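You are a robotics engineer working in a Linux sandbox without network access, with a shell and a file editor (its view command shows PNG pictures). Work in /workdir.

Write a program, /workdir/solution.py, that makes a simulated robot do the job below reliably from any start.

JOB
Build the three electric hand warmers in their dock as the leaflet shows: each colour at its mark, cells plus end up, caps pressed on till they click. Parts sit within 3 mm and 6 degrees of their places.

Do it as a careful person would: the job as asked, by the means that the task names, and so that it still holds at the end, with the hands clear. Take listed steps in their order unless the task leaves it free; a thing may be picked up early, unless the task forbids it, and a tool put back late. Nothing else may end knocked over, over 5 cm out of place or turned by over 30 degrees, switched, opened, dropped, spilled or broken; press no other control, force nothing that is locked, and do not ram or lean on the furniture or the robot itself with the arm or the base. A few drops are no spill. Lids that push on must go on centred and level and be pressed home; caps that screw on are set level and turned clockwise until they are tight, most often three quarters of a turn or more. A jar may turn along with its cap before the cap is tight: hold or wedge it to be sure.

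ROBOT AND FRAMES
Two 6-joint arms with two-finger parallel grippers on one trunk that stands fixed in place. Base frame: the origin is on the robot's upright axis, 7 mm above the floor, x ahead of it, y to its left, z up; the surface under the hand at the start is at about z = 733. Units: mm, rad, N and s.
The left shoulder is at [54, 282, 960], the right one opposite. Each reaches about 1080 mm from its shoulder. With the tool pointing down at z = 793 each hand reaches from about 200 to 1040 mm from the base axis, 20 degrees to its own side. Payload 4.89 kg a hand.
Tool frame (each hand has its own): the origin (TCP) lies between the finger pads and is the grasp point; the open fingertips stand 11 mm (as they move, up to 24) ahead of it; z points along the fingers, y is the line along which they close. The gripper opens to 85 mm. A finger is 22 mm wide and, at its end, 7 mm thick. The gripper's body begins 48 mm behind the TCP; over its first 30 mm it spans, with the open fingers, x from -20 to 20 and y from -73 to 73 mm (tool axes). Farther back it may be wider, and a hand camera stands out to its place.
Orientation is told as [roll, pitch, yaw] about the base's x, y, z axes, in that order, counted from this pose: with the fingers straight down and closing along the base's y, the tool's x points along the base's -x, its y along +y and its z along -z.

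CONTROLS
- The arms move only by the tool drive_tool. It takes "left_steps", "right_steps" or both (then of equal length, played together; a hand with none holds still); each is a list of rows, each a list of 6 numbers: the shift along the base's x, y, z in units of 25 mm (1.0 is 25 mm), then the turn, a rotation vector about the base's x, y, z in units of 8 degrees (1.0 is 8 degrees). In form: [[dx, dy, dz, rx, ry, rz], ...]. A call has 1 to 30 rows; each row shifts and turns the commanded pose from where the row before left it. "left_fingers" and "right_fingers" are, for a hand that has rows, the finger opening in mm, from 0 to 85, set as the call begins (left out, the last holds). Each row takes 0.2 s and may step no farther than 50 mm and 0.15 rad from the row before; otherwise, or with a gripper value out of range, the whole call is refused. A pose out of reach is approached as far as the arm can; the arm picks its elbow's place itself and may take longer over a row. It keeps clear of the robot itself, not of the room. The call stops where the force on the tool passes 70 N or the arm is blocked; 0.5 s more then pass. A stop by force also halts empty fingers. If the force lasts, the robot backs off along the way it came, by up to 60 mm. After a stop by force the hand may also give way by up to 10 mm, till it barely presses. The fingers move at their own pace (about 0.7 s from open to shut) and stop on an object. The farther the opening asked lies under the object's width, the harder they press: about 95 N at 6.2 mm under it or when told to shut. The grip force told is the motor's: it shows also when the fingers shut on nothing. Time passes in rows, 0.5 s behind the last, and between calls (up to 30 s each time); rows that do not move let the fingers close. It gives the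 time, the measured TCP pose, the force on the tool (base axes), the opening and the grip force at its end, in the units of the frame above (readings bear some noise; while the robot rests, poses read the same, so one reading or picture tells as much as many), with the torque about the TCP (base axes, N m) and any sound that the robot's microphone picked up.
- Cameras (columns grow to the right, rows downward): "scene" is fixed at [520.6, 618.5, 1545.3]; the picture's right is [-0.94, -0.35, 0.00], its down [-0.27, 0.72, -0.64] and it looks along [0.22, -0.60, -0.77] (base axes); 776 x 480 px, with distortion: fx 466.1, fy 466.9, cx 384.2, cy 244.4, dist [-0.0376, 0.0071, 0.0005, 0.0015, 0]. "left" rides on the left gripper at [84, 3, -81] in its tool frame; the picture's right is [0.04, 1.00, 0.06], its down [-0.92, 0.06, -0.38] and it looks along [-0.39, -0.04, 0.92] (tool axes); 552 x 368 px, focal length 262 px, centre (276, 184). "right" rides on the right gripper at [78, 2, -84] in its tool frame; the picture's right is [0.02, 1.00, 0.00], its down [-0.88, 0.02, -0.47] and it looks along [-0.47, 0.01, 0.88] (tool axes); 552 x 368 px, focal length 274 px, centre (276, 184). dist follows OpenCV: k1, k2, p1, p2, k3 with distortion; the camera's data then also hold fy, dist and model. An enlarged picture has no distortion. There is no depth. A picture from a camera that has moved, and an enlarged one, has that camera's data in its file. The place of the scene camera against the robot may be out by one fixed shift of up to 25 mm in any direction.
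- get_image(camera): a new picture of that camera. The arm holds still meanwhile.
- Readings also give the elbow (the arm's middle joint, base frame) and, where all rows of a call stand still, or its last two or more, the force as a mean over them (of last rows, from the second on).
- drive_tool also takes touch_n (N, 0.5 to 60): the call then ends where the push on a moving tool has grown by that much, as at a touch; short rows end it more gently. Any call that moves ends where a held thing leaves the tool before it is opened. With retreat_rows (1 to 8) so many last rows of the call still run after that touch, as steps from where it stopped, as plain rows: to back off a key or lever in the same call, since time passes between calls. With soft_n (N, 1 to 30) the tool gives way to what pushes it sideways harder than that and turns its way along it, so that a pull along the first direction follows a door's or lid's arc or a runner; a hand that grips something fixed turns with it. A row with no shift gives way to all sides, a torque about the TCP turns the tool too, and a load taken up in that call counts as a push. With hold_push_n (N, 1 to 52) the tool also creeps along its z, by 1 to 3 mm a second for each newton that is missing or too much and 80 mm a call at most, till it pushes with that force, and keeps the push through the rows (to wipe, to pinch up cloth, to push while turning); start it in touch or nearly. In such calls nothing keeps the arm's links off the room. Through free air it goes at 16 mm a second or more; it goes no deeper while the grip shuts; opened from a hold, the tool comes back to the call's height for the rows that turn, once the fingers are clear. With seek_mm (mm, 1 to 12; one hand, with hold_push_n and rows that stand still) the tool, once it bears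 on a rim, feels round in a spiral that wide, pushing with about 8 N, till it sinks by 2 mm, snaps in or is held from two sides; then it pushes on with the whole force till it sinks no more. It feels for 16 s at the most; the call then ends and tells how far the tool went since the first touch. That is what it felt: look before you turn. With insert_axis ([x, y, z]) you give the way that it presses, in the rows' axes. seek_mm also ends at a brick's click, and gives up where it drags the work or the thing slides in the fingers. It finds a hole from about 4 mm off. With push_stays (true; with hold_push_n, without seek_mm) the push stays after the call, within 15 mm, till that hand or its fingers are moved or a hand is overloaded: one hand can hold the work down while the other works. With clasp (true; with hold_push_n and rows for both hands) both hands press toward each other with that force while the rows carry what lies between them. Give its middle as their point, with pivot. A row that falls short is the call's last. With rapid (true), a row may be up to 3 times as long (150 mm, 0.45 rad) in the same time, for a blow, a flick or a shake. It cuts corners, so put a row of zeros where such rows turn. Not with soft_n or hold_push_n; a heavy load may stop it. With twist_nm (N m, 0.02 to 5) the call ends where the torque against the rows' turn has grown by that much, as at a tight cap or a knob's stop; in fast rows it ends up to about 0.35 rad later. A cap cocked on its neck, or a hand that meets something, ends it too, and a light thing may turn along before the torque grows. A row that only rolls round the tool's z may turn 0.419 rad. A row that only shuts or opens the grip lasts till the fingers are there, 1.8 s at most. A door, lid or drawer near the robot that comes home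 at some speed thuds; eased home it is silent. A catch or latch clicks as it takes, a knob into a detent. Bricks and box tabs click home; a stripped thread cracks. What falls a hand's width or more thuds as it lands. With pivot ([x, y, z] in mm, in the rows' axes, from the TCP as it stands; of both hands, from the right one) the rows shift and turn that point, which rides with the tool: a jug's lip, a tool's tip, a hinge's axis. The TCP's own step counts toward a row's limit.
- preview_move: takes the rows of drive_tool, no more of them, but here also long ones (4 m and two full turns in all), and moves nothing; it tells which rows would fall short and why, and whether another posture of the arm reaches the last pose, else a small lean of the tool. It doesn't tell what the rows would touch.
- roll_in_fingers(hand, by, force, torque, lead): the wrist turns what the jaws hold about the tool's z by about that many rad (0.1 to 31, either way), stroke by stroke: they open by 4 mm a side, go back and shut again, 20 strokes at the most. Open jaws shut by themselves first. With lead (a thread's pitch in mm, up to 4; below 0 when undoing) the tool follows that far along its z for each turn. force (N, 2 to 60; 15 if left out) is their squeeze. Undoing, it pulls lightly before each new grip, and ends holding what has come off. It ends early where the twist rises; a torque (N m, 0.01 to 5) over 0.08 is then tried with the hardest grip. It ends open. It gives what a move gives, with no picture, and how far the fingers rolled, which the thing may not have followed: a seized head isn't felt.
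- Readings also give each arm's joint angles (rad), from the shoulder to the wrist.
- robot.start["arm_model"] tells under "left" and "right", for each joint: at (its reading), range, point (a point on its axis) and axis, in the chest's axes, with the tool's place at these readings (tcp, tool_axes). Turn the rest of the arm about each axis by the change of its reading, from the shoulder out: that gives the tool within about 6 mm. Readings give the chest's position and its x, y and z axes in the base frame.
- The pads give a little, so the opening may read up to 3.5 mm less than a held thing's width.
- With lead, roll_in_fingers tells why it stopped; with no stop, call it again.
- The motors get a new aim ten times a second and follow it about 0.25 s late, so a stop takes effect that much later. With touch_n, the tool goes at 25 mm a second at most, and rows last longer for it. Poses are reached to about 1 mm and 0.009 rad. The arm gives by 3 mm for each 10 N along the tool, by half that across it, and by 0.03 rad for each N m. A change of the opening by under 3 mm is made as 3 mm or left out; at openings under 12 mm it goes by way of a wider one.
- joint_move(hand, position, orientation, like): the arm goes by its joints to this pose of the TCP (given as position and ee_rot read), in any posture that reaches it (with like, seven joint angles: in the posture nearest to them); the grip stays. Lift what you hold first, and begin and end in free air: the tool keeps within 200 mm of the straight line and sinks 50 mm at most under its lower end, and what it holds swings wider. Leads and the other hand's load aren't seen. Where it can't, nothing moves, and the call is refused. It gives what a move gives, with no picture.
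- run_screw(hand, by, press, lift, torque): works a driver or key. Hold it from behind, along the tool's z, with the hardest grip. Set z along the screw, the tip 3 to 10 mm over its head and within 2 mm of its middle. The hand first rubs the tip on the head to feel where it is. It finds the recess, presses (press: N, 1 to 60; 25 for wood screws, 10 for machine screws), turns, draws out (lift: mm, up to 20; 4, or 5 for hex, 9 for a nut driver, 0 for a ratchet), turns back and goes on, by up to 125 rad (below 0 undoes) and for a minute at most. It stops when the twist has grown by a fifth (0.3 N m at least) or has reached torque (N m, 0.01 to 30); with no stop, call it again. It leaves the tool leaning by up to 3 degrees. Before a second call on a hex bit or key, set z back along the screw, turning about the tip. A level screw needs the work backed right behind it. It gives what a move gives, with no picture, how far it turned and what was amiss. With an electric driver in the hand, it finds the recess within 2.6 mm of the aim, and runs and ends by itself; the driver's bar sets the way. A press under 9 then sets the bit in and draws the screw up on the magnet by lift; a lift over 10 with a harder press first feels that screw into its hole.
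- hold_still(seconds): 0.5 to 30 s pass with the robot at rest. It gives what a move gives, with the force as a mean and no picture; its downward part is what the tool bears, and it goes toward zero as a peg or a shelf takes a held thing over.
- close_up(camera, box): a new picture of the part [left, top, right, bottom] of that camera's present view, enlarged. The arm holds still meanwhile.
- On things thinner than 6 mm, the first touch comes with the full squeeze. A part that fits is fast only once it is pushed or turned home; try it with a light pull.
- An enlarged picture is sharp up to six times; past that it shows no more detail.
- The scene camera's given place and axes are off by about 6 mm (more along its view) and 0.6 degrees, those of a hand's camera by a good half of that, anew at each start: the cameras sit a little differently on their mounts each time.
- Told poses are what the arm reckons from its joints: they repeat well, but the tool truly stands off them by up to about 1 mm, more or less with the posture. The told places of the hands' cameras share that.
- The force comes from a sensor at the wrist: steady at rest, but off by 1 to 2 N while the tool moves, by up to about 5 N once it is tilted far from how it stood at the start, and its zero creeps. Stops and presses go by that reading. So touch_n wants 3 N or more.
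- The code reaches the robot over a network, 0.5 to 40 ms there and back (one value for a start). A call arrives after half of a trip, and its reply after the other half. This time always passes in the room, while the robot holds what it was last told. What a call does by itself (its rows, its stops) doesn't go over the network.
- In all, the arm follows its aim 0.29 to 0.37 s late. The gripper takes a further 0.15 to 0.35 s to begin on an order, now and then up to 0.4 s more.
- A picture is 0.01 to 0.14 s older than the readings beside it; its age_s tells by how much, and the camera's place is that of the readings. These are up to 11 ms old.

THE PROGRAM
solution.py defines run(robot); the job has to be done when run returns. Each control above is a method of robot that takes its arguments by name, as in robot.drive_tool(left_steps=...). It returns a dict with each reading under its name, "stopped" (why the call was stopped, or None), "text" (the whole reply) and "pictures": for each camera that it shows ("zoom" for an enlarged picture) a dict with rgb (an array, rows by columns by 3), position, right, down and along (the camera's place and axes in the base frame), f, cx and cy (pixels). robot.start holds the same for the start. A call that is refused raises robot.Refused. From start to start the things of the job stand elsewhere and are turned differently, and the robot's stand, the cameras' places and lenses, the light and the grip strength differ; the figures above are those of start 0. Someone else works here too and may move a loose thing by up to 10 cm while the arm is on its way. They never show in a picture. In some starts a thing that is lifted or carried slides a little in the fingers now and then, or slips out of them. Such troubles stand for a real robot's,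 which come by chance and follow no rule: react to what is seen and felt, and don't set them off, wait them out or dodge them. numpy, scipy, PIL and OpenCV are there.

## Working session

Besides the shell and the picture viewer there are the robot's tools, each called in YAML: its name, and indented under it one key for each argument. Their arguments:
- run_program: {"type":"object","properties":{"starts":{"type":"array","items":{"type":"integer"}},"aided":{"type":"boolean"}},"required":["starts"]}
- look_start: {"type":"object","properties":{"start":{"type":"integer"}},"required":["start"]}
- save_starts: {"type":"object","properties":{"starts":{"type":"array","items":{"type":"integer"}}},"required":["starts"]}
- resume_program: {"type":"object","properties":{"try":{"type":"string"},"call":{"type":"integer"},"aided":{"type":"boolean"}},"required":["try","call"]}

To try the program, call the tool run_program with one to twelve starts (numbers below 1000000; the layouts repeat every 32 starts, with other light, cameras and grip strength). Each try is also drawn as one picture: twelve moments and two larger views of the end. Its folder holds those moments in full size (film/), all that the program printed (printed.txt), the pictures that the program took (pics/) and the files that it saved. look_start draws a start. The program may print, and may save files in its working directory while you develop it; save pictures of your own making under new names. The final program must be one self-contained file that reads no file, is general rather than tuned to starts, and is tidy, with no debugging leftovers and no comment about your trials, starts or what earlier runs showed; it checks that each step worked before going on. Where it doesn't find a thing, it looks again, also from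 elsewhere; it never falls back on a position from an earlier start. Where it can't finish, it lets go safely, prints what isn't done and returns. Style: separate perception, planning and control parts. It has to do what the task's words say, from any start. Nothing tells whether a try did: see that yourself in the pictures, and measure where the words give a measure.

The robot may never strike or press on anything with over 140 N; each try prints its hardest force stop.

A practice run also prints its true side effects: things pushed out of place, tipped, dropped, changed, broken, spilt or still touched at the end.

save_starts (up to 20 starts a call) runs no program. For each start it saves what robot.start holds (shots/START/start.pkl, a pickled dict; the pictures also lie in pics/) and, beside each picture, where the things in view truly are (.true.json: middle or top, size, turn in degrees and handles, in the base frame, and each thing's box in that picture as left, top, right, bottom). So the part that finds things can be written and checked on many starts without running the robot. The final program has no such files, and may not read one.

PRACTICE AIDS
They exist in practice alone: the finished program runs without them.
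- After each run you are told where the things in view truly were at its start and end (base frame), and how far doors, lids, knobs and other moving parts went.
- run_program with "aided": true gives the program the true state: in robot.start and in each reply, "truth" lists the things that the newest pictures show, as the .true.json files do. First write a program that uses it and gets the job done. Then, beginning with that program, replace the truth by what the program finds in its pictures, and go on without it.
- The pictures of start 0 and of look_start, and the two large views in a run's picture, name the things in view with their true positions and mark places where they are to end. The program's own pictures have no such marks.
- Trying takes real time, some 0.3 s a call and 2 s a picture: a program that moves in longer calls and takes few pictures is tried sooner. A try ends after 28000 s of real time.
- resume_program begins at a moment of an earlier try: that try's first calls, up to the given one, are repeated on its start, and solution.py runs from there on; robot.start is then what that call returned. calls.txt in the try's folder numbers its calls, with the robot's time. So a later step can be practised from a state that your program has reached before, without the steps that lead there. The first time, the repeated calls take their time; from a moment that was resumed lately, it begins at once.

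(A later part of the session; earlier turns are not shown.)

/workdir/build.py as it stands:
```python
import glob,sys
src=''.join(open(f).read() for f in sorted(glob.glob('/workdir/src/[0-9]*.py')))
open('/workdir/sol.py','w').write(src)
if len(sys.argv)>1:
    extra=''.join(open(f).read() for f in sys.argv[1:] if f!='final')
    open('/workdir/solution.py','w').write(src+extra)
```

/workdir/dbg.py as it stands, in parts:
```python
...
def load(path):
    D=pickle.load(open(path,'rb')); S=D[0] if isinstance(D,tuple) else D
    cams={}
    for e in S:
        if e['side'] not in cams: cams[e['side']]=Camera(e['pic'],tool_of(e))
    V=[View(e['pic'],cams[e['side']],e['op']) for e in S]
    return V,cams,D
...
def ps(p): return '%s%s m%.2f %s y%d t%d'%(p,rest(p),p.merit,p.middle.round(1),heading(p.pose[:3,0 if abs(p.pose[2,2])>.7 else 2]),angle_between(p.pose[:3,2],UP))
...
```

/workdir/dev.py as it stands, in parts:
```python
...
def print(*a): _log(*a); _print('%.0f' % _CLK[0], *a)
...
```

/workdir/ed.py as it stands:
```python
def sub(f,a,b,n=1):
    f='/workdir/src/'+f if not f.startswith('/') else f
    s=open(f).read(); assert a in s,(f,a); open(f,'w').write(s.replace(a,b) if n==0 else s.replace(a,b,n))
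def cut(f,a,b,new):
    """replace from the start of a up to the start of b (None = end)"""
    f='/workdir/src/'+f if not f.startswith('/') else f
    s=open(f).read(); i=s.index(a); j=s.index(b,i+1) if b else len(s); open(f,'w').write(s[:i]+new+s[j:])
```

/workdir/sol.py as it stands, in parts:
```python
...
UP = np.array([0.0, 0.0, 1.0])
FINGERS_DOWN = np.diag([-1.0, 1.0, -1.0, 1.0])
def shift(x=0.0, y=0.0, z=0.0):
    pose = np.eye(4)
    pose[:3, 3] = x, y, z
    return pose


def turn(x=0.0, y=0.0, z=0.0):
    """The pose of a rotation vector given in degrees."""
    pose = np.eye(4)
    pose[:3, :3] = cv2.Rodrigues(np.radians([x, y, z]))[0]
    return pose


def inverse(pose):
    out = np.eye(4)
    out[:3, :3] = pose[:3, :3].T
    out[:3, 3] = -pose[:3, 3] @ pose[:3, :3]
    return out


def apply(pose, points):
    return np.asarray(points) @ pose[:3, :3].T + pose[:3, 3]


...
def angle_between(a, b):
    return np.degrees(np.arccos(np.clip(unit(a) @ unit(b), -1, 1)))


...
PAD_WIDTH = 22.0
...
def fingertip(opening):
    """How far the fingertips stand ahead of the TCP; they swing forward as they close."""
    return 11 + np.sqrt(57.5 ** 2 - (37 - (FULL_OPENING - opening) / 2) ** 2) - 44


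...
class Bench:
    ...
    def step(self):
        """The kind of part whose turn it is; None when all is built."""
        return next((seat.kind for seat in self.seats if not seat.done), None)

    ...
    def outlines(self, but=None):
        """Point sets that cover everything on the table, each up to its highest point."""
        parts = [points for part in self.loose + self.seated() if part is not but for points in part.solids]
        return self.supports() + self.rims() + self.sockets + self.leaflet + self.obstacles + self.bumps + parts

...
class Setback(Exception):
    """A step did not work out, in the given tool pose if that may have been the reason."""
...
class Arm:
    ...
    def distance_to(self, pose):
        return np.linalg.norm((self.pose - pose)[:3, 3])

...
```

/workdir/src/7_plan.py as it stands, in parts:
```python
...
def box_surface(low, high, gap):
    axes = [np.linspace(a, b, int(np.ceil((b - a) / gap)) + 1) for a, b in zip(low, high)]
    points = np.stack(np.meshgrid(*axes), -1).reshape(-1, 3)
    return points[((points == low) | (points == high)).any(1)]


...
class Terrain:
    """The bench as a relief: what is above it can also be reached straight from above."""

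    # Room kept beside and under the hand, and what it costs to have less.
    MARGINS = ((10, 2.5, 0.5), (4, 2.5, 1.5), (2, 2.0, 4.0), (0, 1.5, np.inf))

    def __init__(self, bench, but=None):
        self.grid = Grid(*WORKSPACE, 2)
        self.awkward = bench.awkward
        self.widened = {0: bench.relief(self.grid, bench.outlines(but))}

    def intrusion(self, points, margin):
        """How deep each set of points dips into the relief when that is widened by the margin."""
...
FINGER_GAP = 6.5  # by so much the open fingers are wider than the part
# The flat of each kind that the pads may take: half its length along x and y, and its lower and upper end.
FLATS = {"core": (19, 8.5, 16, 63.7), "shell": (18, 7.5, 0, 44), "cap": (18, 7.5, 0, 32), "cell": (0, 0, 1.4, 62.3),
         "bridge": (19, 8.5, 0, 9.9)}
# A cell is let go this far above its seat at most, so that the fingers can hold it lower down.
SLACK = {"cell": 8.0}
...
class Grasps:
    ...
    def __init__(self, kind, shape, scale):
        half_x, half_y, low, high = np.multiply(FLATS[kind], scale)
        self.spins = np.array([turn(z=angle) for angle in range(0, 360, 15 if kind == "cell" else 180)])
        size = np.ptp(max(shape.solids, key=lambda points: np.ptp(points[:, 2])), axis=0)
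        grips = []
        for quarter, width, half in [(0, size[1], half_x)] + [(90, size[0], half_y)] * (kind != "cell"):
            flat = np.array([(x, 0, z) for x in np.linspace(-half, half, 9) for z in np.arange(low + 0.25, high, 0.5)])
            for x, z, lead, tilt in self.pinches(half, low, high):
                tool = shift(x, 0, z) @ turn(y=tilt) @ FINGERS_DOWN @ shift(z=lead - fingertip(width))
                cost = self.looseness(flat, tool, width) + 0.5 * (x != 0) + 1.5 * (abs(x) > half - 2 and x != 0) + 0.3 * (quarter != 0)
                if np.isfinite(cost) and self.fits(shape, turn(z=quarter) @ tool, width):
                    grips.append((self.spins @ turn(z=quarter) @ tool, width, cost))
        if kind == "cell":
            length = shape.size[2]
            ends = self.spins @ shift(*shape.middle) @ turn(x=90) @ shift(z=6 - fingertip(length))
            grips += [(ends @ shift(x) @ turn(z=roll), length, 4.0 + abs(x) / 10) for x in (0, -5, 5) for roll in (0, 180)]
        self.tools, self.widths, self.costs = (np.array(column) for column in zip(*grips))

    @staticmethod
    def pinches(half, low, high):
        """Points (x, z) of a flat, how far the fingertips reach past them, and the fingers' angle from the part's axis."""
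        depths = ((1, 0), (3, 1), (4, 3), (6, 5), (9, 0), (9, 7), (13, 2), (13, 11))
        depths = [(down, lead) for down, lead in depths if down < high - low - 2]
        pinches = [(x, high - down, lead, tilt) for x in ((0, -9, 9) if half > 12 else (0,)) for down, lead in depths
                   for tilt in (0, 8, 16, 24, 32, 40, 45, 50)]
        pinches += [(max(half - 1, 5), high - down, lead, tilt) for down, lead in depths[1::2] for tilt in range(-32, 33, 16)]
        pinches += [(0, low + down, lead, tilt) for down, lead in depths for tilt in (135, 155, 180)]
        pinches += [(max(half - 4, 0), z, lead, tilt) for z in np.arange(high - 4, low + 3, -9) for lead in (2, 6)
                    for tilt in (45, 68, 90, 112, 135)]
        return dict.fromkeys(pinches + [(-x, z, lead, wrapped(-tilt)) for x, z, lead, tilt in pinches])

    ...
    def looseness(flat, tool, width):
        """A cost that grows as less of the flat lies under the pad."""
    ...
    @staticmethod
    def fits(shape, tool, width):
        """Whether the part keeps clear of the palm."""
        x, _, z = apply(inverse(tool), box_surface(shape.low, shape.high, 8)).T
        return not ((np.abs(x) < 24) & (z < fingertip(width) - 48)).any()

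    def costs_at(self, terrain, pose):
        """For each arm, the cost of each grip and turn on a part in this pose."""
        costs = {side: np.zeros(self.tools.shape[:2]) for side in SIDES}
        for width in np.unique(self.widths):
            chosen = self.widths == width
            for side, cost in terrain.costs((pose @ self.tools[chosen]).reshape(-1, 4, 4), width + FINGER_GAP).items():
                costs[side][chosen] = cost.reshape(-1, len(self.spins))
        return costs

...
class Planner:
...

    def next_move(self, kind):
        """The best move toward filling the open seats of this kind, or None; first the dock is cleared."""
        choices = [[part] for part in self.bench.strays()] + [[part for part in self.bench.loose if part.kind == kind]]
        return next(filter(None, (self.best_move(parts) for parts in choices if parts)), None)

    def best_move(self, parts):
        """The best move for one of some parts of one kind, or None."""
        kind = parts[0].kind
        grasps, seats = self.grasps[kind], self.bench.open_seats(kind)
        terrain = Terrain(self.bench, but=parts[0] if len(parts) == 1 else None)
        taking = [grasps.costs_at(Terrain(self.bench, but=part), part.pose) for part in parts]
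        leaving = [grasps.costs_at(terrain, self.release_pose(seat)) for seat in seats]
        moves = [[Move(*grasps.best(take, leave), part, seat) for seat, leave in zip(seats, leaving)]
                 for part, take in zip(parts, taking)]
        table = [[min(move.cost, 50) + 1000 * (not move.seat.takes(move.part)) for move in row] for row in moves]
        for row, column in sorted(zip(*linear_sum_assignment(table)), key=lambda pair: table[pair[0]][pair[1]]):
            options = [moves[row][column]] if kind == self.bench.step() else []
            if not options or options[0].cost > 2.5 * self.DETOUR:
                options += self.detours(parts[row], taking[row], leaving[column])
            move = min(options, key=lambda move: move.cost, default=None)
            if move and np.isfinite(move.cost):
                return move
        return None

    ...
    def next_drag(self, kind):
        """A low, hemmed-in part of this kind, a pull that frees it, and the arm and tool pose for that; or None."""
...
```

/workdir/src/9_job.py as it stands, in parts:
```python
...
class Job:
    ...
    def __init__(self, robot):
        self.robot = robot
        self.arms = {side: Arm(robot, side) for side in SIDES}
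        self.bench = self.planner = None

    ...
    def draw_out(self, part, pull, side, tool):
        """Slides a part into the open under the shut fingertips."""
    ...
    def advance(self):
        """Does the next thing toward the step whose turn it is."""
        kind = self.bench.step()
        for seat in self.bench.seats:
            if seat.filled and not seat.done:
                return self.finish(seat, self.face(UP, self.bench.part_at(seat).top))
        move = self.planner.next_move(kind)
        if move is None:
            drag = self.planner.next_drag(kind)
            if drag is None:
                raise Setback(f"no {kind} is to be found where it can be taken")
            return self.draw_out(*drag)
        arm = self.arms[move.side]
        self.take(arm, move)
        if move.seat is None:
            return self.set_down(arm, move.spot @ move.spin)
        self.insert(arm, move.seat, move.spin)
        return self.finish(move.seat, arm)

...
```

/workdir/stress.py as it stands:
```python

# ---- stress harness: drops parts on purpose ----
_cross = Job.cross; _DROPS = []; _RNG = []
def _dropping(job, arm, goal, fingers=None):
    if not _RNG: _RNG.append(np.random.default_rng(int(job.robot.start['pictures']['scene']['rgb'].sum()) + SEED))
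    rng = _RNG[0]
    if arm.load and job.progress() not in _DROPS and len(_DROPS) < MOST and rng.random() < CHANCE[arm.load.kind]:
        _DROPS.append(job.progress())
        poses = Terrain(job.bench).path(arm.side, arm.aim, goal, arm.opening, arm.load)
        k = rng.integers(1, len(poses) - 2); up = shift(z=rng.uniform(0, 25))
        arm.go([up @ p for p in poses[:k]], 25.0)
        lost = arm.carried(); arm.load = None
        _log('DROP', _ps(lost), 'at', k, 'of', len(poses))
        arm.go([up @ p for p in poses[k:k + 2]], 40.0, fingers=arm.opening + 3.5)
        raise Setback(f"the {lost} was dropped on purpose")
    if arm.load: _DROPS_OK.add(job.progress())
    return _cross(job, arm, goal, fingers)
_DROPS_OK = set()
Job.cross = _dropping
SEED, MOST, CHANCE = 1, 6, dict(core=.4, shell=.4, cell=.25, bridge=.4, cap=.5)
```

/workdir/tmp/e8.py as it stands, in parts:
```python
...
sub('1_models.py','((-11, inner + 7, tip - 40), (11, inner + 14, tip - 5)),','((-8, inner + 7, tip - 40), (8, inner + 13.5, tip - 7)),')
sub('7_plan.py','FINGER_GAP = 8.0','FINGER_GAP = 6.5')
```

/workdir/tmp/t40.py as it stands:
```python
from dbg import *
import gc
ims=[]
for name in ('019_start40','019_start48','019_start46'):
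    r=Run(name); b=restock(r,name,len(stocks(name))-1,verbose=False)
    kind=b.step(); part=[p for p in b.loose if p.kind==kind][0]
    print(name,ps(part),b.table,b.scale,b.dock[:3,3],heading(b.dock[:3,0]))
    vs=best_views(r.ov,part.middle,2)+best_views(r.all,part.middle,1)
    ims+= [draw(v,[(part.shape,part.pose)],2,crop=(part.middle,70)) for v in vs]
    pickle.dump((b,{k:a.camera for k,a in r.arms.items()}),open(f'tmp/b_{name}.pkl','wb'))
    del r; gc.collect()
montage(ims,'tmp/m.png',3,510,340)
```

View /workdir/tmp/m.png

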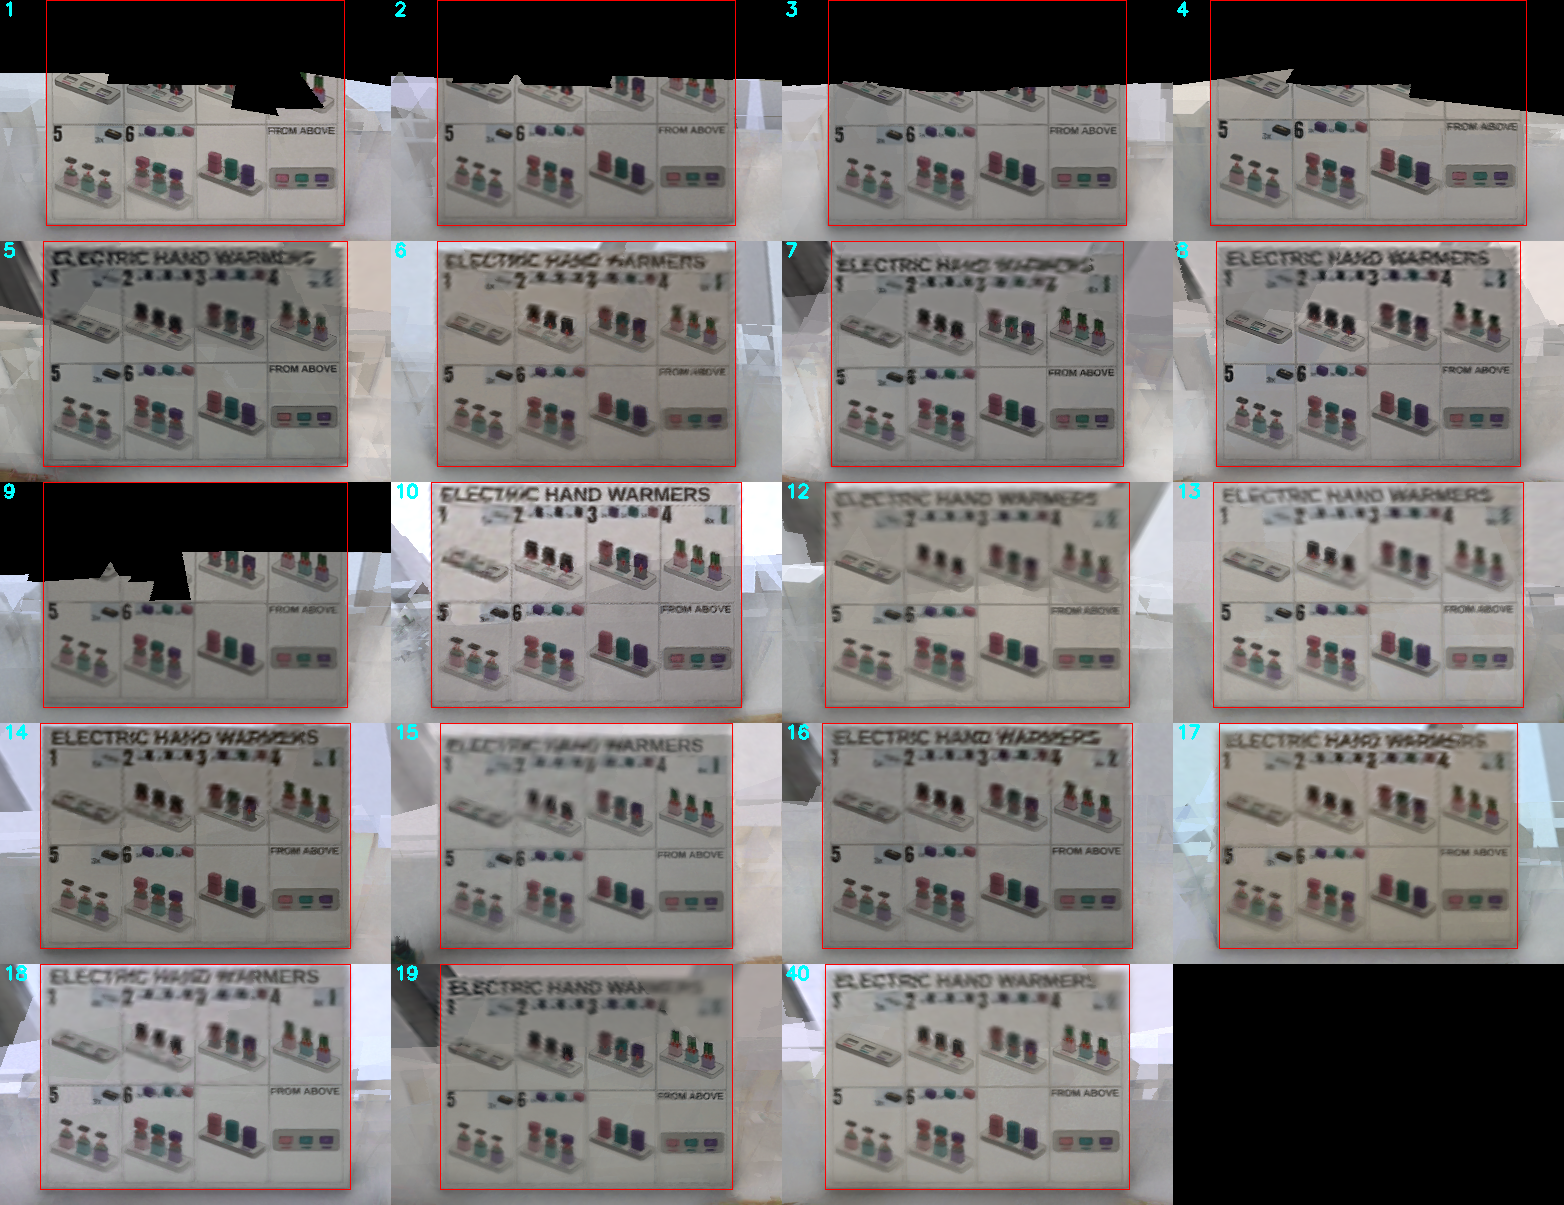

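```bash
cd /workdir && cat > tmp/e4.py <<'E'
from ed import *
cut('7_plan.py','# The flat of each kind','# A cell is let go','''# The flats that the pads may take, one for each solid of a kind: half the length along x and y, lower and upper end.
FLATS = {"core": [(18, 7.5, 2, 14.2), (19, 8.5, 16, 63.7)], "shell": [(18, 7.5, 0, 44)], "cap": [(18, 7.5, 0, 32)],
         "cell": [(0, 0, 1.4, 62.3)], "bridge": [(19, 8.5, 0, 9.9)]}
''')
cut('7_plan.py','''        half_x, half_y, low, high = np.multiply(FLATS[kind], scale)''','''        if kind == "cell":
            length''','''        self.spins = np.array([turn(z=angle) for angle in range(0, 360, 15 if kind == "cell" else 180)])
        grips = [grip for points, (*halves, low, high) in zip(shape.solids, np.multiply(FLATS[kind], scale))
                 for axis in range(1 if kind == "cell" else 2)
                 for grip in self.grips(shape, 90 * axis, np.ptp(points[:, 1 - axis]), halves[axis], low, high)]
''')
sub('7_plan.py','''    @staticmethod
    def pinches(''','''    def grips(self, shape, quarter, width, half, low, high):
        """The tool poses, width and cost of each grip on one pair of flats."""
        flat = np.array([(x, 0, z) for x in np.linspace(-half, half, 9) for z in np.arange(low + 0.25, high, 0.5)])
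        surface = apply(turn(z=-quarter), np.vstack([box_surface(part.min(0), part.max(0), 4) for part in shape.solids]))
        for x, z, lead, tilt in self.pinches(half, low, high):
            tool = shift(x, 0, z) @ turn(y=tilt) @ FINGERS_DOWN @ shift(z=lead - fingertip(width))
            off_centre = 0 if x == 0 else 0.5 + 1.5 * (abs(x) > half - 2)
            cost = self.looseness(flat, tool, width) + off_centre + 0.3 * (quarter != 0)
            if np.isfinite(cost) and self.fits(surface, tool, width):
                yield self.spins @ turn(z=quarter) @ tool, width, cost

    @staticmethod
    def pinches(''')
cut('7_plan.py','''    def fits(shape''','''    def costs_at''','''    def fits(surface, tool, width):
        """Whether the part's surface keeps clear of the palm, and of the pads where it is wider than the flat."""
        x, y, z = apply(inverse(tool), surface).T
        at_palm = (np.abs(x) < 24) & (z < fingertip(width) - 48)
        at_pads = (np.abs(x) < PAD_WIDTH / 2 + 1) & (z < fingertip(width) + 1) & (np.abs(y) > width / 2 + 1)
        return not (at_palm | at_pads).any()

''')
sub('7_plan.py','''        return dict.fromkeys(pinches +''','''        pinches += [(0, z, lead, 90) for z in (low - 5, low, high, high + 5) for lead in (2, 6) if half == 0]
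        return dict.fromkeys(pinches +''')
# last resort
sub('7_plan.py','''    """The bench as a relief: what is above it can also be reached straight from above."""''','''    """The bench as a relief: what is above it can also be reached straight from above.

    It is made lower by `give` where a part can only be had by feeling for it.
    """''')
sub('7_plan.py','def __init__(self, bench, but=None):','def __init__(self, bench, but=None, give=0.0):')
sub('7_plan.py','bench.outlines(but))}','bench.outlines(but)) - give}')
sub('7_plan.py','def next_move(self, kind):','def next_move(self, kind, give=0.0):')
sub('7_plan.py','self.best_move(parts) for','self.best_move(parts, give) for')
sub('7_plan.py','def best_move(self, parts):','def best_move(self, parts, give):')
sub('7_plan.py','costs_at(Terrain(self.bench, but=part), part.pose)','costs_at(Terrain(self.bench, part, give), part.pose)')
cut('9_job.py','''        if move is None:
            drag''','''        arm = self.arms[move.side]''','''        drag = None if move else self.planner.next_drag(kind)
        if drag:
            return self.draw_out(*drag)
        move = move or self.planner.next_move(kind, give=2.0) or self.planner.next_move(kind, give=4.0)
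        if move is None:
            raise Setback(f"no {kind} is to be found where it can be taken")
''')
E
./py tmp/e4.py; ./py tmp/t40.py; cat > tmp/t47.py <<'E'
from dbg import *
for name in ('019_start40','019_start48','019_start46'):
    b,cams=pickle.load(open(f'tmp/b_{name}.pkl','rb')); t=time.time(); pl=Planner(b,cams); print(name,'%.1f'%(time.time()-t),{k:len(g.widths) for k,g in pl.grasps.items()},[(o[:, :2].mean(0).astype(int).tolist(), int(o[0, 2] - b.table)) for o in b.obstacles])
    for give in (0,2,4,10,20):
        m=pl.next_move(b.step(),give)
        print(give,m and (ps(m.part),m.side,round(m.cost,1),m.width,m.grasp[:3,3],angle_between(m.grasp[:3,2],-UP),m.spot is not None and m.spot[:3,2]))
        if m: break
    d=pl.next_drag(b.step()); print('drag',d and d[1:3])
E
./py tmp/t47.py
```

```text
019_start40 cellB m0.86 [ 983.6 -106.3  748.9] y-71 t89 739.5676505480478 0.9829591030456108 [839.67  30.81 763.16] -46.29306794219952
019_start48 cellB m0.81 [ 854.9 -239.5  746.1] y-46 t89 730.2984958424776 0.9421564931400291 [857.53 -24.4  752.91] -117.47333931378544
019_start46 teal coreB m0.93 [1079.7  219.9  747.1] y-7 t92 733.0030351847166 0.9720998231033398 [866.96 -43.34 756.33] -142.19267292082603
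019_start40 0.3 {'core': 790, 'shell': 782, 'cap': 702, 'cell': 323, 'bridge': 290} [([518, -535], 265), ([764, -520], 125)]
0 None
2 None
4 ('cellB m0.86 [ 983.6 -106.3  748.9] y-71 t89', 'right', np.float64(29.8), np.float64(17.840707720277834), array([ 11.2 , -19.4 ,  12.24]), np.float64(90.0), array([-0.71, -0.71,  0.  ]))
drag (array([-13.95,  42.78,   0.  ]), 'right')
019_start48 0.3 {'core': 786, 'shell': 742, 'cap': 698, 'cell': 323, 'bridge': 294} []
0 None
2 None
4 ('cellB m0.81 [ 854.9 -239.5  746.1] y-46 t89', 'right', np.float64(29.8), np.float64(17.10014035049153), array([ 11.21, -19.42,  54.7 ]), np.float64(90.0), array([0.71, 0.71, 0.  ]))
drag None
019_start46 0.3 {'core': 784, 'shell': 742, 'cap': 702, 'cell': 323, 'bridge': 292} []
0 ('teal coreB m0.93 [1079.7  219.9  747.1] y-7 t92', 'left', np.float64(30.9), np.float64(49.86872092520132), array([ 0.  , 16.81, -3.71]), np.float64(134.9999999998854), array([ 1., -0.,  0.]))
drag None
```

```bash
cd /workdir && ./py -c "
from ed import *
sub('9_job.py','if arm.distance_to(tool) > 2.5:','if arm.distance_to(tool) > 3.2:')
" && python3 build.py dev.py stress.py; du -sh runs; df -h . | tail -1
```

```text
13G	runs
/dev/vda        252G   15G   67G  18% /
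```

run_program:
  starts: [40,46,48,33,39,42]
  aided: true

```text
start 40: the program ran to its end; ended at 1662 s after 1215 calls; force stops 0; side effects: none; picture: runs/020_start40/film.png
truly, at the start (base frame, mm): pink heater core middle [849.0, 402.0, 778.0], turned -14.0 degrees; pink metal shell middle [835.0, 244.0, 770.0], turned 52.0 degrees; rechargeable cell middle [885.0, -212.0, 778.0], turned 35.0 degrees; rechargeable cell middle [884.0, -315.0, 778.0], turned -62.0 degrees; contact bridge middle [780.0, -334.0, 753.0], turned -62.0 degrees; teal heater core middle [910.0, 284.0, 778.0], turned -90.0 degrees; teal metal shell middle [754.0, 430.0, 768.0], turned 177.0 degrees; rechargeable cell middle [1004.0, -377.0, 772.0], turned -33.0 degrees; rechargeable cell middle [823.0, -170.0, 778.0], turned -35.0 degrees; contact bridge middle [658.0, -389.0, 747.0], turned -158.0 degrees; purple heater core middle [738.0, 345.0, 778.0], turned -160.0 degrees; purple metal shell middle [808.0, 295.0, 768.0], turned 154.0 degrees; rechargeable cell middle [826.0, -271.0, 778.0], turned 157.0 degrees; rechargeable cell middle [831.0, -311.0, 778.0], turned 102.0 degrees; contact bridge middle [666.0, -184.0, 747.0], turned -72.0 degrees; pink warmer cap middle [569.0, 375.0, 757.0], turned 92.0 degrees
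truly, at the end (base frame, mm): pink heater core middle [782.0, 91.0, 785.0], turned -46.0 degrees; pink metal shell middle [782.0, 91.0, 789.0], turned 134.0 degrees; rechargeable cell middle [904.0, -38.0, 800.0], turned 34.0 degrees; rechargeable cell middle [890.0, -23.0, 800.0], turned 146.0 degrees; contact bridge middle [782.0, 91.0, 831.0], turned -47.0 degrees; teal heater core middle [840.0, 30.0, 785.0], turned -47.0 degrees; teal metal shell middle [840.0, 30.0, 789.0], turned 133.0 degrees; contact bridge middle [897.0, -31.0, 831.0], turned -46.0 degrees; purple heater core middle [897.0, -31.0, 785.0], turned 134.0 degrees; purple metal shell middle [897.0, -30.0, 789.0], turned 134.0 degrees; rechargeable cell middle [832.0, 37.0, 800.0], turned -178.0 degrees; contact bridge middle [840.0, 30.0, 831.0], turned -47.0 degrees; pink warmer cap middle [782.0, 91.0, 828.0], turned -47.0 degrees; teal warmer cap middle [840.0, 30.0, 828.0], turned -47.0 degrees; purple warmer cap middle [897.0, -31.0, 828.0], turned -46.0 degrees; lid middle [525.0, -522.0, 950.0], turned -114.0 degrees
131 Setback: the pink core was dropped on purpose.
434 Setback: the cell was dropped on purpose.
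596 Setback: the cell was dropped on purpose.
791 Setback: the cell was dropped on purpose.
1001 Setback: the cell was dropped on purpose.
1340 Setback: the bridge was dropped on purpose.
1662 All three warmers are built.
calls 1216 pics 581

start 46: the program ran to its end; ended at 1498 s after 1189 calls; force stops 0; side effects: none; picture: runs/020_start46/film.png
truly, at the start (base frame, mm): pink heater core middle [893.0, 237.0, 771.0], turned -158.0 degrees; pink metal shell middle [885.0, 343.0, 761.0], turned -126.0 degrees; rechargeable cell middle [909.0, -295.0, 771.0], turned 125.0 degrees; rechargeable cell middle [894.0, -367.0, 771.0], turned 12.0 degrees; contact bridge middle [649.0, -203.0, 740.0], turned -9.0 degrees; teal heater core middle [1008.0, 166.0, 773.0], turned -90.0 degrees; teal metal shell middle [822.0, 238.0, 761.0], turned -71.0 degrees; rechargeable cell middle [949.0, -414.0, 765.0], turned -171.0 degrees; rechargeable cell middle [877.0, -306.0, 771.0], turned 83.0 degrees; contact bridge middle [625.0, -412.0, 740.0], turned -12.0 degrees; purple heater core middle [974.0, 267.0, 771.0], turned -130.0 degrees; purple metal shell middle [946.0, 344.0, 761.0], turned -152.0 degrees; rechargeable cell middle [845.0, -333.0, 771.0], turned -11.0 degrees; rechargeable cell middle [764.0, -385.0, 771.0], turned 96.0 degrees; contact bridge middle [684.0, -264.0, 740.0], turned -180.0 degrees; pink warmer cap middle [810.0, 165.0, 756.0], turned 163.0 degrees
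truly, at the end (base frame, mm): pink heater core middle [932.0, -28.0, 770.0], turned -159.0 degrees; pink metal shell middle [664.0, 162.0, 755.0], turned 90.0 degrees; rechargeable cell middle [909.0, -295.0, 771.0], turned 125.0 degrees; rechargeable cell middle [894.0, -367.0, 771.0], turned 12.0 degrees; contact bridge middle [649.0, -203.0, 740.0], turned -9.0 degrees; teal heater core middle [875.0, -77.0, 771.0], turned -146.0 degrees; teal metal shell middle [878.0, -82.0, 771.0], turned -146.0 degrees; rechargeable cell middle [949.0, -414.0, 765.0], turned -171.0 degrees; rechargeable cell middle [877.0, -306.0, 771.0], turned 83.0 degrees; contact bridge middle [625.0, -412.0, 740.0], turned -12.0 degrees; purple heater core middle [795.0, -111.0, 778.0], turned -142.0 degrees; purple metal shell middle [795.0, -111.0, 782.0], turned -142.0 degrees; rechargeable cell middle [845.0, -333.0, 771.0], turned -11.0 degrees; rechargeable cell middle [764.0, -385.0, 771.0], turned 96.0 degrees; contact bridge middle [684.0, -264.0, 740.0], turned -180.0 degrees; pink warmer cap middle [810.0, 165.0, 756.0], turned 163.0 degrees
138 Setback: the purple core was dropped on purpose.
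290 Setback: the teal core was dropped on purpose.
573 Setback: the pink shell was dropped on purpose.
720 Setback: the pink shell does not sit in the fingers as it should.
876 Setback: the pink shell does not sit in the fingers as it should.
1036 Setback: the pink shell does not sit in the fingers as it should.
1188 Setback: the pink shell does not sit in the fingers as it should.
1351 Setback: the pink shell does not sit in the fingers as it should.
1493 Setback: the pink shell is no longer where it was.
1498 Not done: shell of the pink warmer, cell of the pink warmer, cell of the pink warmer, cell of the teal warmer, cell of the teal warmer, cell of the purple warmer, cell of the purple warmer, bridge of the pink warmer, bridge of the teal warmer, bridge of the purple warmer, cap of the pink warmer, cap of the teal warmer, cap of the purple warmer.
calls 1190 pics 631

start 48: the program ran to its end; ended at 2102 s after 1480 calls; force stops 0; side effects: none; picture: runs/020_start48/film.png
truly, at the start (base frame, mm): pink heater core middle [975.0, 349.0, 767.0], turned 84.0 degrees; pink metal shell middle [895.0, 326.0, 758.0], turned -126.0 degrees; rechargeable cell middle [954.0, -237.0, 762.0], turned 28.0 degrees; rechargeable cell middle [886.0, -328.0, 768.0], turned 30.0 degrees; contact bridge middle [638.0, -257.0, 738.0], turned 32.0 degrees; teal heater core middle [877.0, 198.0, 767.0], turned 72.0 degrees; teal metal shell middle [828.0, 263.0, 758.0], turned 25.0 degrees; rechargeable cell middle [938.0, -452.0, 762.0], turned 30.0 degrees; rechargeable cell middle [835.0, -216.0, 768.0], turned 42.0 degrees; contact bridge middle [729.0, -329.0, 744.0], turned -2.0 degrees; purple heater core middle [972.0, 286.0, 767.0],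 turned 149.0 degrees; purple metal shell middle [901.0, 254.0, 758.0], turned -43.0 degrees; rechargeable cell middle [819.0, -341.0, 768.0], turned -25.0 degrees; rechargeable cell middle [855.0, -375.0, 768.0], turned 130.0 degrees; contact bridge middle [670.0, -361.0, 738.0], turned -94.0 degrees; pink warmer cap middle [640.0, 356.0, 747.0], turned -88.0 degrees
truly, at the end (base frame, mm): pink heater core middle [895.0, 48.0, 775.0], turned 62.0 degrees; pink metal shell middle [895.0, 48.0, 778.0], turned -118.0 degrees; teal heater core middle [858.0, -23.0, 775.0], turned 63.0 degrees; teal metal shell middle [858.0, -24.0, 778.0], turned 63.0 degrees; contact bridge middle [895.0, 48.0, 818.0], turned -117.0 degrees; purple heater core middle [821.0, -94.0, 775.0], turned -117.0 degrees; purple metal shell middle [821.0, -94.0, 778.0], turned -117.0 degrees; rechargeable cell middle [899.0, 57.0, 788.0], turned -70.0 degrees; pink warmer cap middle [895.0, 48.0, 816.0], turned -118.0 degrees; teal warmer cap middle [858.0, -23.0, 816.0], turned 63.0 degrees; purple warmer cap middle [821.0, -94.0, 816.0], turned 63.0 degrees
178 Setback: the purple core was dropped on purpose.
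465 Setback: the cell was dropped on purpose.
668 Setback: the cell was dropped on purpose.
977 Setback: the cell is not where it was put.
1129 Setback: the cell is not where it was put.
1254 Setback: no cell is to be found where it can be taken.
1481 Setback: the cell was dropped on purpose.
1649 Setback: the bridge was dropped on purpose.
1966 Setback: the pink cap was dropped on purpose.
2102 All three warmers are built.
calls 1481 pics 696

start 33: the program ran to its end; ended at 1747 s after 1251 calls; force stops 0; side effects: bridge was dropped, not set down; picture: runs/020_start33/film.png
truly, at the start (base frame, mm): pink heater core middle [701.0, 298.0, 785.0], turned 109.0 degrees; pink metal shell middle [818.0, 397.0, 775.0], turned 95.0 degrees; rechargeable cell middle [928.0, -283.0, 786.0], turned -110.0 degrees; rechargeable cell middle [949.0, -317.0, 786.0], turned 88.0 degrees; contact bridge middle [736.0, -360.0, 754.0], turned 83.0 degrees; teal heater core middle [882.0, 408.0, 785.0], turned 44.0 degrees; teal metal shell middle [724.0, 213.0, 777.0], turned 27.0 degrees; rechargeable cell middle [1006.0, -378.0, 786.0], turned 144.0 degrees; rechargeable cell middle [897.0, -231.0, 786.0], turned 22.0 degrees; contact bridge middle [674.0, -372.0, 754.0], turned 72.0 degrees; purple heater core middle [766.0, 315.0, 785.0], turned -99.0 degrees; purple metal shell middle [883.0, 219.0, 775.0], turned 65.0 degrees; rechargeable cell middle [900.0, -308.0, 786.0], turned 69.0 degrees; rechargeable cell middle [903.0, -386.0, 786.0], turned 129.0 degrees; contact bridge middle [717.0, -435.0, 754.0], turned 169.0 degrees; pink warmer cap middle [590.0, 386.0, 764.0], turned 62.0 degrees
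truly, at the end (base frame, mm): pink heater core middle [818.0, 87.0, 794.0], turned 110.0 degrees; pink metal shell middle [818.0, 87.0, 798.0], turned -70.0 degrees; rechargeable cell middle [851.0, -7.0, 809.0], turned 9.0 degrees; rechargeable cell middle [843.0, 15.0, 809.0], turned 125.0 degrees; contact bridge middle [819.0, 86.0, 842.0], turned 110.0 degrees; teal heater core middle [847.0, 4.0, 794.0], turned -70.0 degrees; teal metal shell middle [847.0, 4.0, 798.0], turned -70.0 degrees; rechargeable cell middle [874.0, -68.0, 809.0], turned 31.0 degrees; contact bridge middle [877.0, -79.0, 842.0], turned -70.0 degrees; purple heater core middle [877.0, -79.0, 794.0], turned 110.0 degrees; purple metal shell middle [878.0, -79.0, 798.0], turned 109.0 degrees; rechargeable cell middle [822.0, 77.0, 809.0], turned 88.0 degrees; rechargeable cell middle [881.0, -89.0, 809.0], turned 60.0 degrees; contact bridge middle [831.0, -58.0, 778.0], turned 146.0 degrees; pink warmer cap middle [590.0, 386.0, 764.0], turned 62.0 degrees; teal warmer cap middle [892.0, 326.0, 772.0], turned -1.0 degrees
269 Setback: the purple shell was dropped on purpose.
674 Setback: the cell was dropped on purpose.
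931 Setback: the bridge was dropped on purpose.
1067 Setback: no bridge is to be found where it can be taken.
1179 Setback: no bridge is to be found where it can be taken.
1291 Setback: no bridge is to be found where it can be taken.
1400 Setback: no bridge is to be found where it can be taken.
1512 Setback: no bridge is to be found where it can be taken.
1624 Setback: no bridge is to be found where it can be taken.
1736 Setback: no bridge is to be found where it can be taken.
1747 Not done: bridge of the teal warmer, cap of the pink warmer, cap of the teal warmer, cap of the purple warmer.
calls 1252 pics 591

start 39: the program ran to its end; ended at 1474 s after 1142 calls; force stops 0; side effects: none; picture: runs/020_start39/film.png
truly, at the start (base frame, mm): pink heater core middle [934.0, 140.0, 784.0], turned -45.0 degrees; pink metal shell middle [876.0, 290.0, 775.0], turned 136.0 degrees; rechargeable cell middle [873.0, -331.0, 784.0], turned -160.0 degrees; rechargeable cell middle [885.0, -406.0, 784.0], turned 149.0 degrees; contact bridge middle [687.0, -418.0, 761.0], turned 51.0 degrees; teal heater core middle [872.0, 144.0, 784.0], turned -7.0 degrees; teal metal shell middle [802.0, 194.0, 775.0], turned -103.0 degrees; rechargeable cell middle [907.0, -482.0, 779.0], turned 80.0 degrees; rechargeable cell middle [810.0, -316.0, 784.0], turned 170.0 degrees; contact bridge middle [730.0, -288.0, 761.0], turned -20.0 degrees; purple heater core middle [943.0, 240.0, 784.0], turned -10.0 degrees; purple metal shell middle [868.0, 199.0, 775.0], turned 10.0 degrees; rechargeable cell middle [794.0, -384.0, 784.0], turned 121.0 degrees; rechargeable cell middle [779.0, -451.0, 784.0], turned -95.0 degrees; contact bridge middle [635.0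, -235.0, 755.0], turned -18.0 degrees; pink warmer cap middle [790.0, 328.0, 770.0], turned 89.0 degrees
truly, at the end (base frame, mm): pink heater core middle [892.0, -28.0, 791.0], turned -137.0 degrees; pink metal shell middle [891.0, -28.0, 795.0], turned 43.0 degrees; rechargeable cell middle [899.0, -21.0, 805.0], turned -35.0 degrees; teal heater core middle [835.0, -83.0, 791.0], turned 43.0 degrees; teal metal shell middle [835.0, -83.0, 795.0], turned -137.0 degrees; rechargeable cell middle [884.0, -35.0, 805.0], turned 111.0 degrees; purple heater core middle [777.0, -136.0, 791.0], turned 43.0 degrees; purple metal shell middle [777.0, -136.0, 795.0], turned -137.0 degrees; rechargeable cell middle [842.0, -76.0, 805.0], turned -41.0 degrees; contact bridge middle [835.0, -83.0, 834.0], turned 43.0 degrees; pink warmer cap middle [892.0, -28.0, 831.0], turned 43.0 degrees; teal warmer cap middle [835.0, -83.0, 831.0], turned -137.0 degrees; purple warmer cap middle [777.0, -136.0, 831.0], turned 43.0 degrees; pen pot middle [537.0, -494.0, 798.0], turned 140.0 degrees
141 Setback: the purple core was dropped on purpose.
294 Setback: the purple core was dropped on purpose.
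455 Setback: the pink core was dropped on purpose.
643 Setback: the purple shell was dropped on purpose.
966 Setback: the cell was dropped on purpose.
1209 Setback: the bridge was dropped on purpose.
1474 All three warmers are built.
calls 1143 pics 562

start 42: the program ran to its end; ended at 1801 s after 1350 calls; force stops 0; side effects: none; picture: runs/020_start42/film.png
truly, at the start (base frame, mm): pink heater core middle [903.0, -15.0, 771.0], turned -27.0 degrees; pink metal shell middle [757.0, -10.0, 761.0], turned 173.0 degrees; rechargeable cell middle [823.0, -487.0, 772.0], turned 28.0 degrees; rechargeable cell middle [763.0, -600.0, 772.0], turned 124.0 degrees; contact bridge middle [656.0, -576.0, 746.0], turned -110.0 degrees; teal heater core middle [895.0, -83.0, 771.0], turned -37.0 degrees; teal metal shell middle [881.0, 131.0, 763.0], turned 120.0 degrees; rechargeable cell middle [772.0, -673.0, 772.0], turned 18.0 degrees; rechargeable cell middle [720.0, -464.0, 772.0], turned 94.0 degrees; contact bridge middle [580.0, -410.0, 740.0], turned 133.0 degrees; purple heater core middle [820.0, 6.0, 771.0], turned 108.0 degrees; purple metal shell middle [853.0, 59.0, 761.0], turned 130.0 degrees; rechargeable cell middle [719.0, -519.0, 772.0], turned -126.0 degrees; rechargeable cell middle [704.0, -638.0, 772.0], turned -132.0 degrees; contact bridge middle [555.0, -597.0, 740.0], turned 104.0 degrees; pink warmer cap middle [604.0, 111.0, 750.0], turned 156.0 degrees
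truly, at the end (base frame, mm): pink heater core middle [820.0, -168.0, 779.0], turned -104.0 degrees; pink metal shell middle [820.0, -168.0, 783.0], turned -104.0 degrees; rechargeable cell middle [801.0, -242.0, 794.0], turned 154.0 degrees; teal heater core middle [798.0, -252.0, 779.0], turned 76.0 degrees; teal metal shell middle [798.0, -252.0, 783.0], turned -104.0 degrees; rechargeable cell middle [817.0, -178.0, 794.0], turned 121.0 degrees; purple heater core middle [777.0, -336.0, 779.0], turned 76.0 degrees; purple metal shell middle [777.0, -336.0, 783.0], turned 76.0 degrees; rechargeable cell middle [823.0, -157.0, 794.0], turned -38.0 degrees; contact bridge middle [777.0, -336.0, 827.0], turned 76.0 degrees; pink warmer cap middle [820.0, -168.0, 824.0], turned -104.0 degrees; teal warmer cap middle [798.0, -252.0, 824.0], turned 76.0 degrees; purple warmer cap middle [777.0, -336.0, 824.0], turned -104.0 degrees; pen pot middle [628.0, -284.0, 781.0], turned 100.0 degrees; cell tray middle [732.0, -553.0, 743.0], turned -98.0 degrees
165 Setback: the teal core was dropped on purpose.
319 Setback: the pink core was dropped on purpose.
488 Setback: the purple shell is no longer where it was.
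758 Setback: the cell was dropped on purpose.
955 Setback: the cell was dropped on purpose.
1144 Setback: the cell was dropped on purpose.
1475 Setback: the bridge was dropped on purpose.
1801 All three warmers are built.
calls 1351 pics 667
```

```bash
cd /workdir && ./lg 020_start46 400 725 170 | grep -v " reg " | head -70
```

```text
 411.5 stock #363 17 of 17 001000000000000000 
 411.5 MOVE #363 ('pink coreU m0.82 [892.9 237.6 771. ] y21 t0', 'left', 'cost 2.9 w 44.3 tilt 24', 'core of the pink warmer') cpu 0.2
 422.2 fit #365 core 1 m0.85 d [ 0.2 -0. 0.2] [ 0.1 -0. -0.1]
 431.0 fit #371 core 2 m0.76 d [ 0. -0.2 -1.2] [-0.4 -0.1 -0.1]
 431.0 fit #371 core 2 m0.76 d [ 0. -0.2 -1.2] [-0.4 -0.1 -0. ]
 439.5 fit #378 core 2 m0.79 d [-0.4 0.2 0.9] [0.3 0.2 0. ]
 439.5 fit #378 core 2 m0.79 d [-0.4 0.2 -6.1] [0.3 0.2 0. ]
 439.5 SEAT [-0.3 0.1 0.9]
 439.5 MOVE #378 ('teal coreN m0.84 [1012.9 234.9 766. ] y2 t87', 'left', 'cost 25.0 w 23.6 tilt 111', array([631. , 164. , 757.8])) cpu 2.1
 444.9 fit #380 core 1 m0.97 d [-0.3 -0.2 0.9] [0.2 0.2 0.1]
 454.5 fit #385 core 1 m0.89 d [ 0.1 -0. -1.1] [ 0.1 -1.9 -0.2]
 454.5 fit #385 core 1 m0.90 d [ 0.3 0. -1.3] [ 0.1 -2.2 -0.1]
 457.1 #387 l [665.3 164.7 790.3] F [-0.4 0.9 1.7] op 23.2 39.1 ["row 3 touch
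 468.1 MOVE #393 ('teal coreN m0.92 [665.1 164.8 757.6] y178 t93', 'left', 'cost 8.4 w 23.6 tilt 50', 'core of the teal warmer') cpu 2.2
 478.4 fit #396 core 1 m0.82 d [0.5 0.4 1.9] [0.1 0.1 0. ]
 488.2 fit #402 core 2 m0.73 d [ 0.7 1.7 -2. ] [ 0.2 -0.3 -0. ]
 488.2 fit #402 core 2 m0.92 d [ 2.8 3.2 -2. ] [ 2.2 -2.5 -0.2]
 491.5 #404 l [851.8 -56.8 825. ] F [-0.4 1.6 3.1] op 23.2 39.2 ["row 7 touch
 492.7 fit #407 core 2 m0.90 d [ 0.1 -0.4 -3.6] [-0.1 0.3 -0.1]
 492.7 fit #407 core 2 m0.92 d [-0.2 -0.5 -3.7] [-0.8 1.2 -0.1]
 496.2 #409 l [851.6 -56.2 825.2] F [-0.6 2.1 5.9] op 23.2 39.5 []
 497.6 #410 l [851.6 -56.3 825.2] F [-0.2 1.7 2.8] op 23.2 39.4 ["row 5 touch
 498.9 fit #413 core 2 m0.85 d [-0.3 -0.3 -0.2] [-0.2 0.3 -0.2]
 498.9 fit #413 core 2 m0.85 d [-0.4 -0.4 -0.2] [-0.5 0.6 -0.2]
 506.6 fit #420 core 2 m0.83 d [ 0.7 0.6 -0. ] [ 0.1 -0.4 0.4]
 506.6 fit #420 core 2 m0.82 d [ 0.7 0.6 -7. ] [ 0.1 -0.4 0.4]
 506.6 SEAT [ 0.5 0.6 -0. ]
 506.6 MOVE #420 ('purple shellU m0.83 [946.3 344.5 761.1] y28 t0', 'left', 'cost 3.2 w 29.2 tilt 8', 'shell of the purple warmer') cpu 0.4
 510.4 fit #422 shell 1 m0.90 d [-0.1 -0.2 0.7] [ 0. 0.1 -0.2]
 521.7 fit #428 shell 2 m0.81 d [-0.4 0.2 -4.8] [ 0.1 -0.2 -0.2]
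 521.7 fit #428 shell 2 m0.81 d [-0.4 0.2 -4.8] [ 0.1 -0.2 -0.2]
 534.0 fit #435 shell 2 m0.73 d [ 0.5 0.1 -0.2] [ 0. -0.5 -0.3]
 534.0 fit #435 shell 2 m0.73 d [ 0.5 0.2 -7.2] [ 0.1 -0.5 -0.3]
 534.0 fit #435 shell 2 m0.44 d [ 0.1 -0.8 -8.5] [-1.2 2.1 -0.3]
 534.0 SEAT [ 0.3 0.1 -0.2]
 534.0 MOVE #435 ('teal shellU m0.85 [822.2 238.2 761.4] y108 t0', 'left', 'cost 3.3 w 49.9 tilt 16', 'shell of the teal warmer') cpu 0.3
 537.4 fit #437 shell 1 m0.98 d [ 0.2 -0.2 -0.1] [ 0.2 -0. 0.3]
 548.2 fit #443 shell 2 m0.93 d [-0.1 -0. -1.3] [-0.6 0.2 -0.2]
 548.2 fit #443 shell 2 m0.94 d [-0.1 -0. -1.3] [-0.6 0.2 -0.2]
 560.3 fit #450 shell 2 m0.66 d [ 0.6 -0.3 -0. ] [-0.2 -0.3 -0.1]
 560.3 fit #450 shell 2 m0.63 d [ 0.8 -0.2 -6.4] [ 0.9 -0.6 -0.1]
 560.3 fit #450 shell 2 m0.33 d [ 0.9 -0.6 -6.8] [1. 0.1 0.3]
 560.3 SEAT [ 0.5 -0.2 -0. ]
 560.3 MOVE #450 ('pink shellU m0.91 [884.6 343.7 761.3] y54 t0', 'left', 'cost 3.6 w 49.9 tilt 16', 'shell of the pink warmer') cpu 0.1
 563.8 fit #452 shell 1 m1.00 d [-0.2 -0.1 0.4] [-0.1 0. -0. ]
 572.0 DROP pink shellU m0.91 [916.1 119.4 821.9] y43 t0 at 8 of 13
 573.4 Setback: the pink shell was dropped on purpose.
 649.8 resting_candidates 58 cpu 8.9
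 696.1 stock #564 13 of 13 111011000000000000 
 696.1 MOVE #564 ('pink shellB m0.86 [935.2 93.1 748.4] y178 t89', 'left', 'cost 9.3 w 49.9 tilt 50', 'shell of the pink warmer') cpu 1.7
 709.4 fit #566 shell 1 m0.96 d [0. 0.1 1.1] [ 0.1 -0. 0.1]
 720.2 Setback: the pink shell does not sit in the fingers as it should.
```

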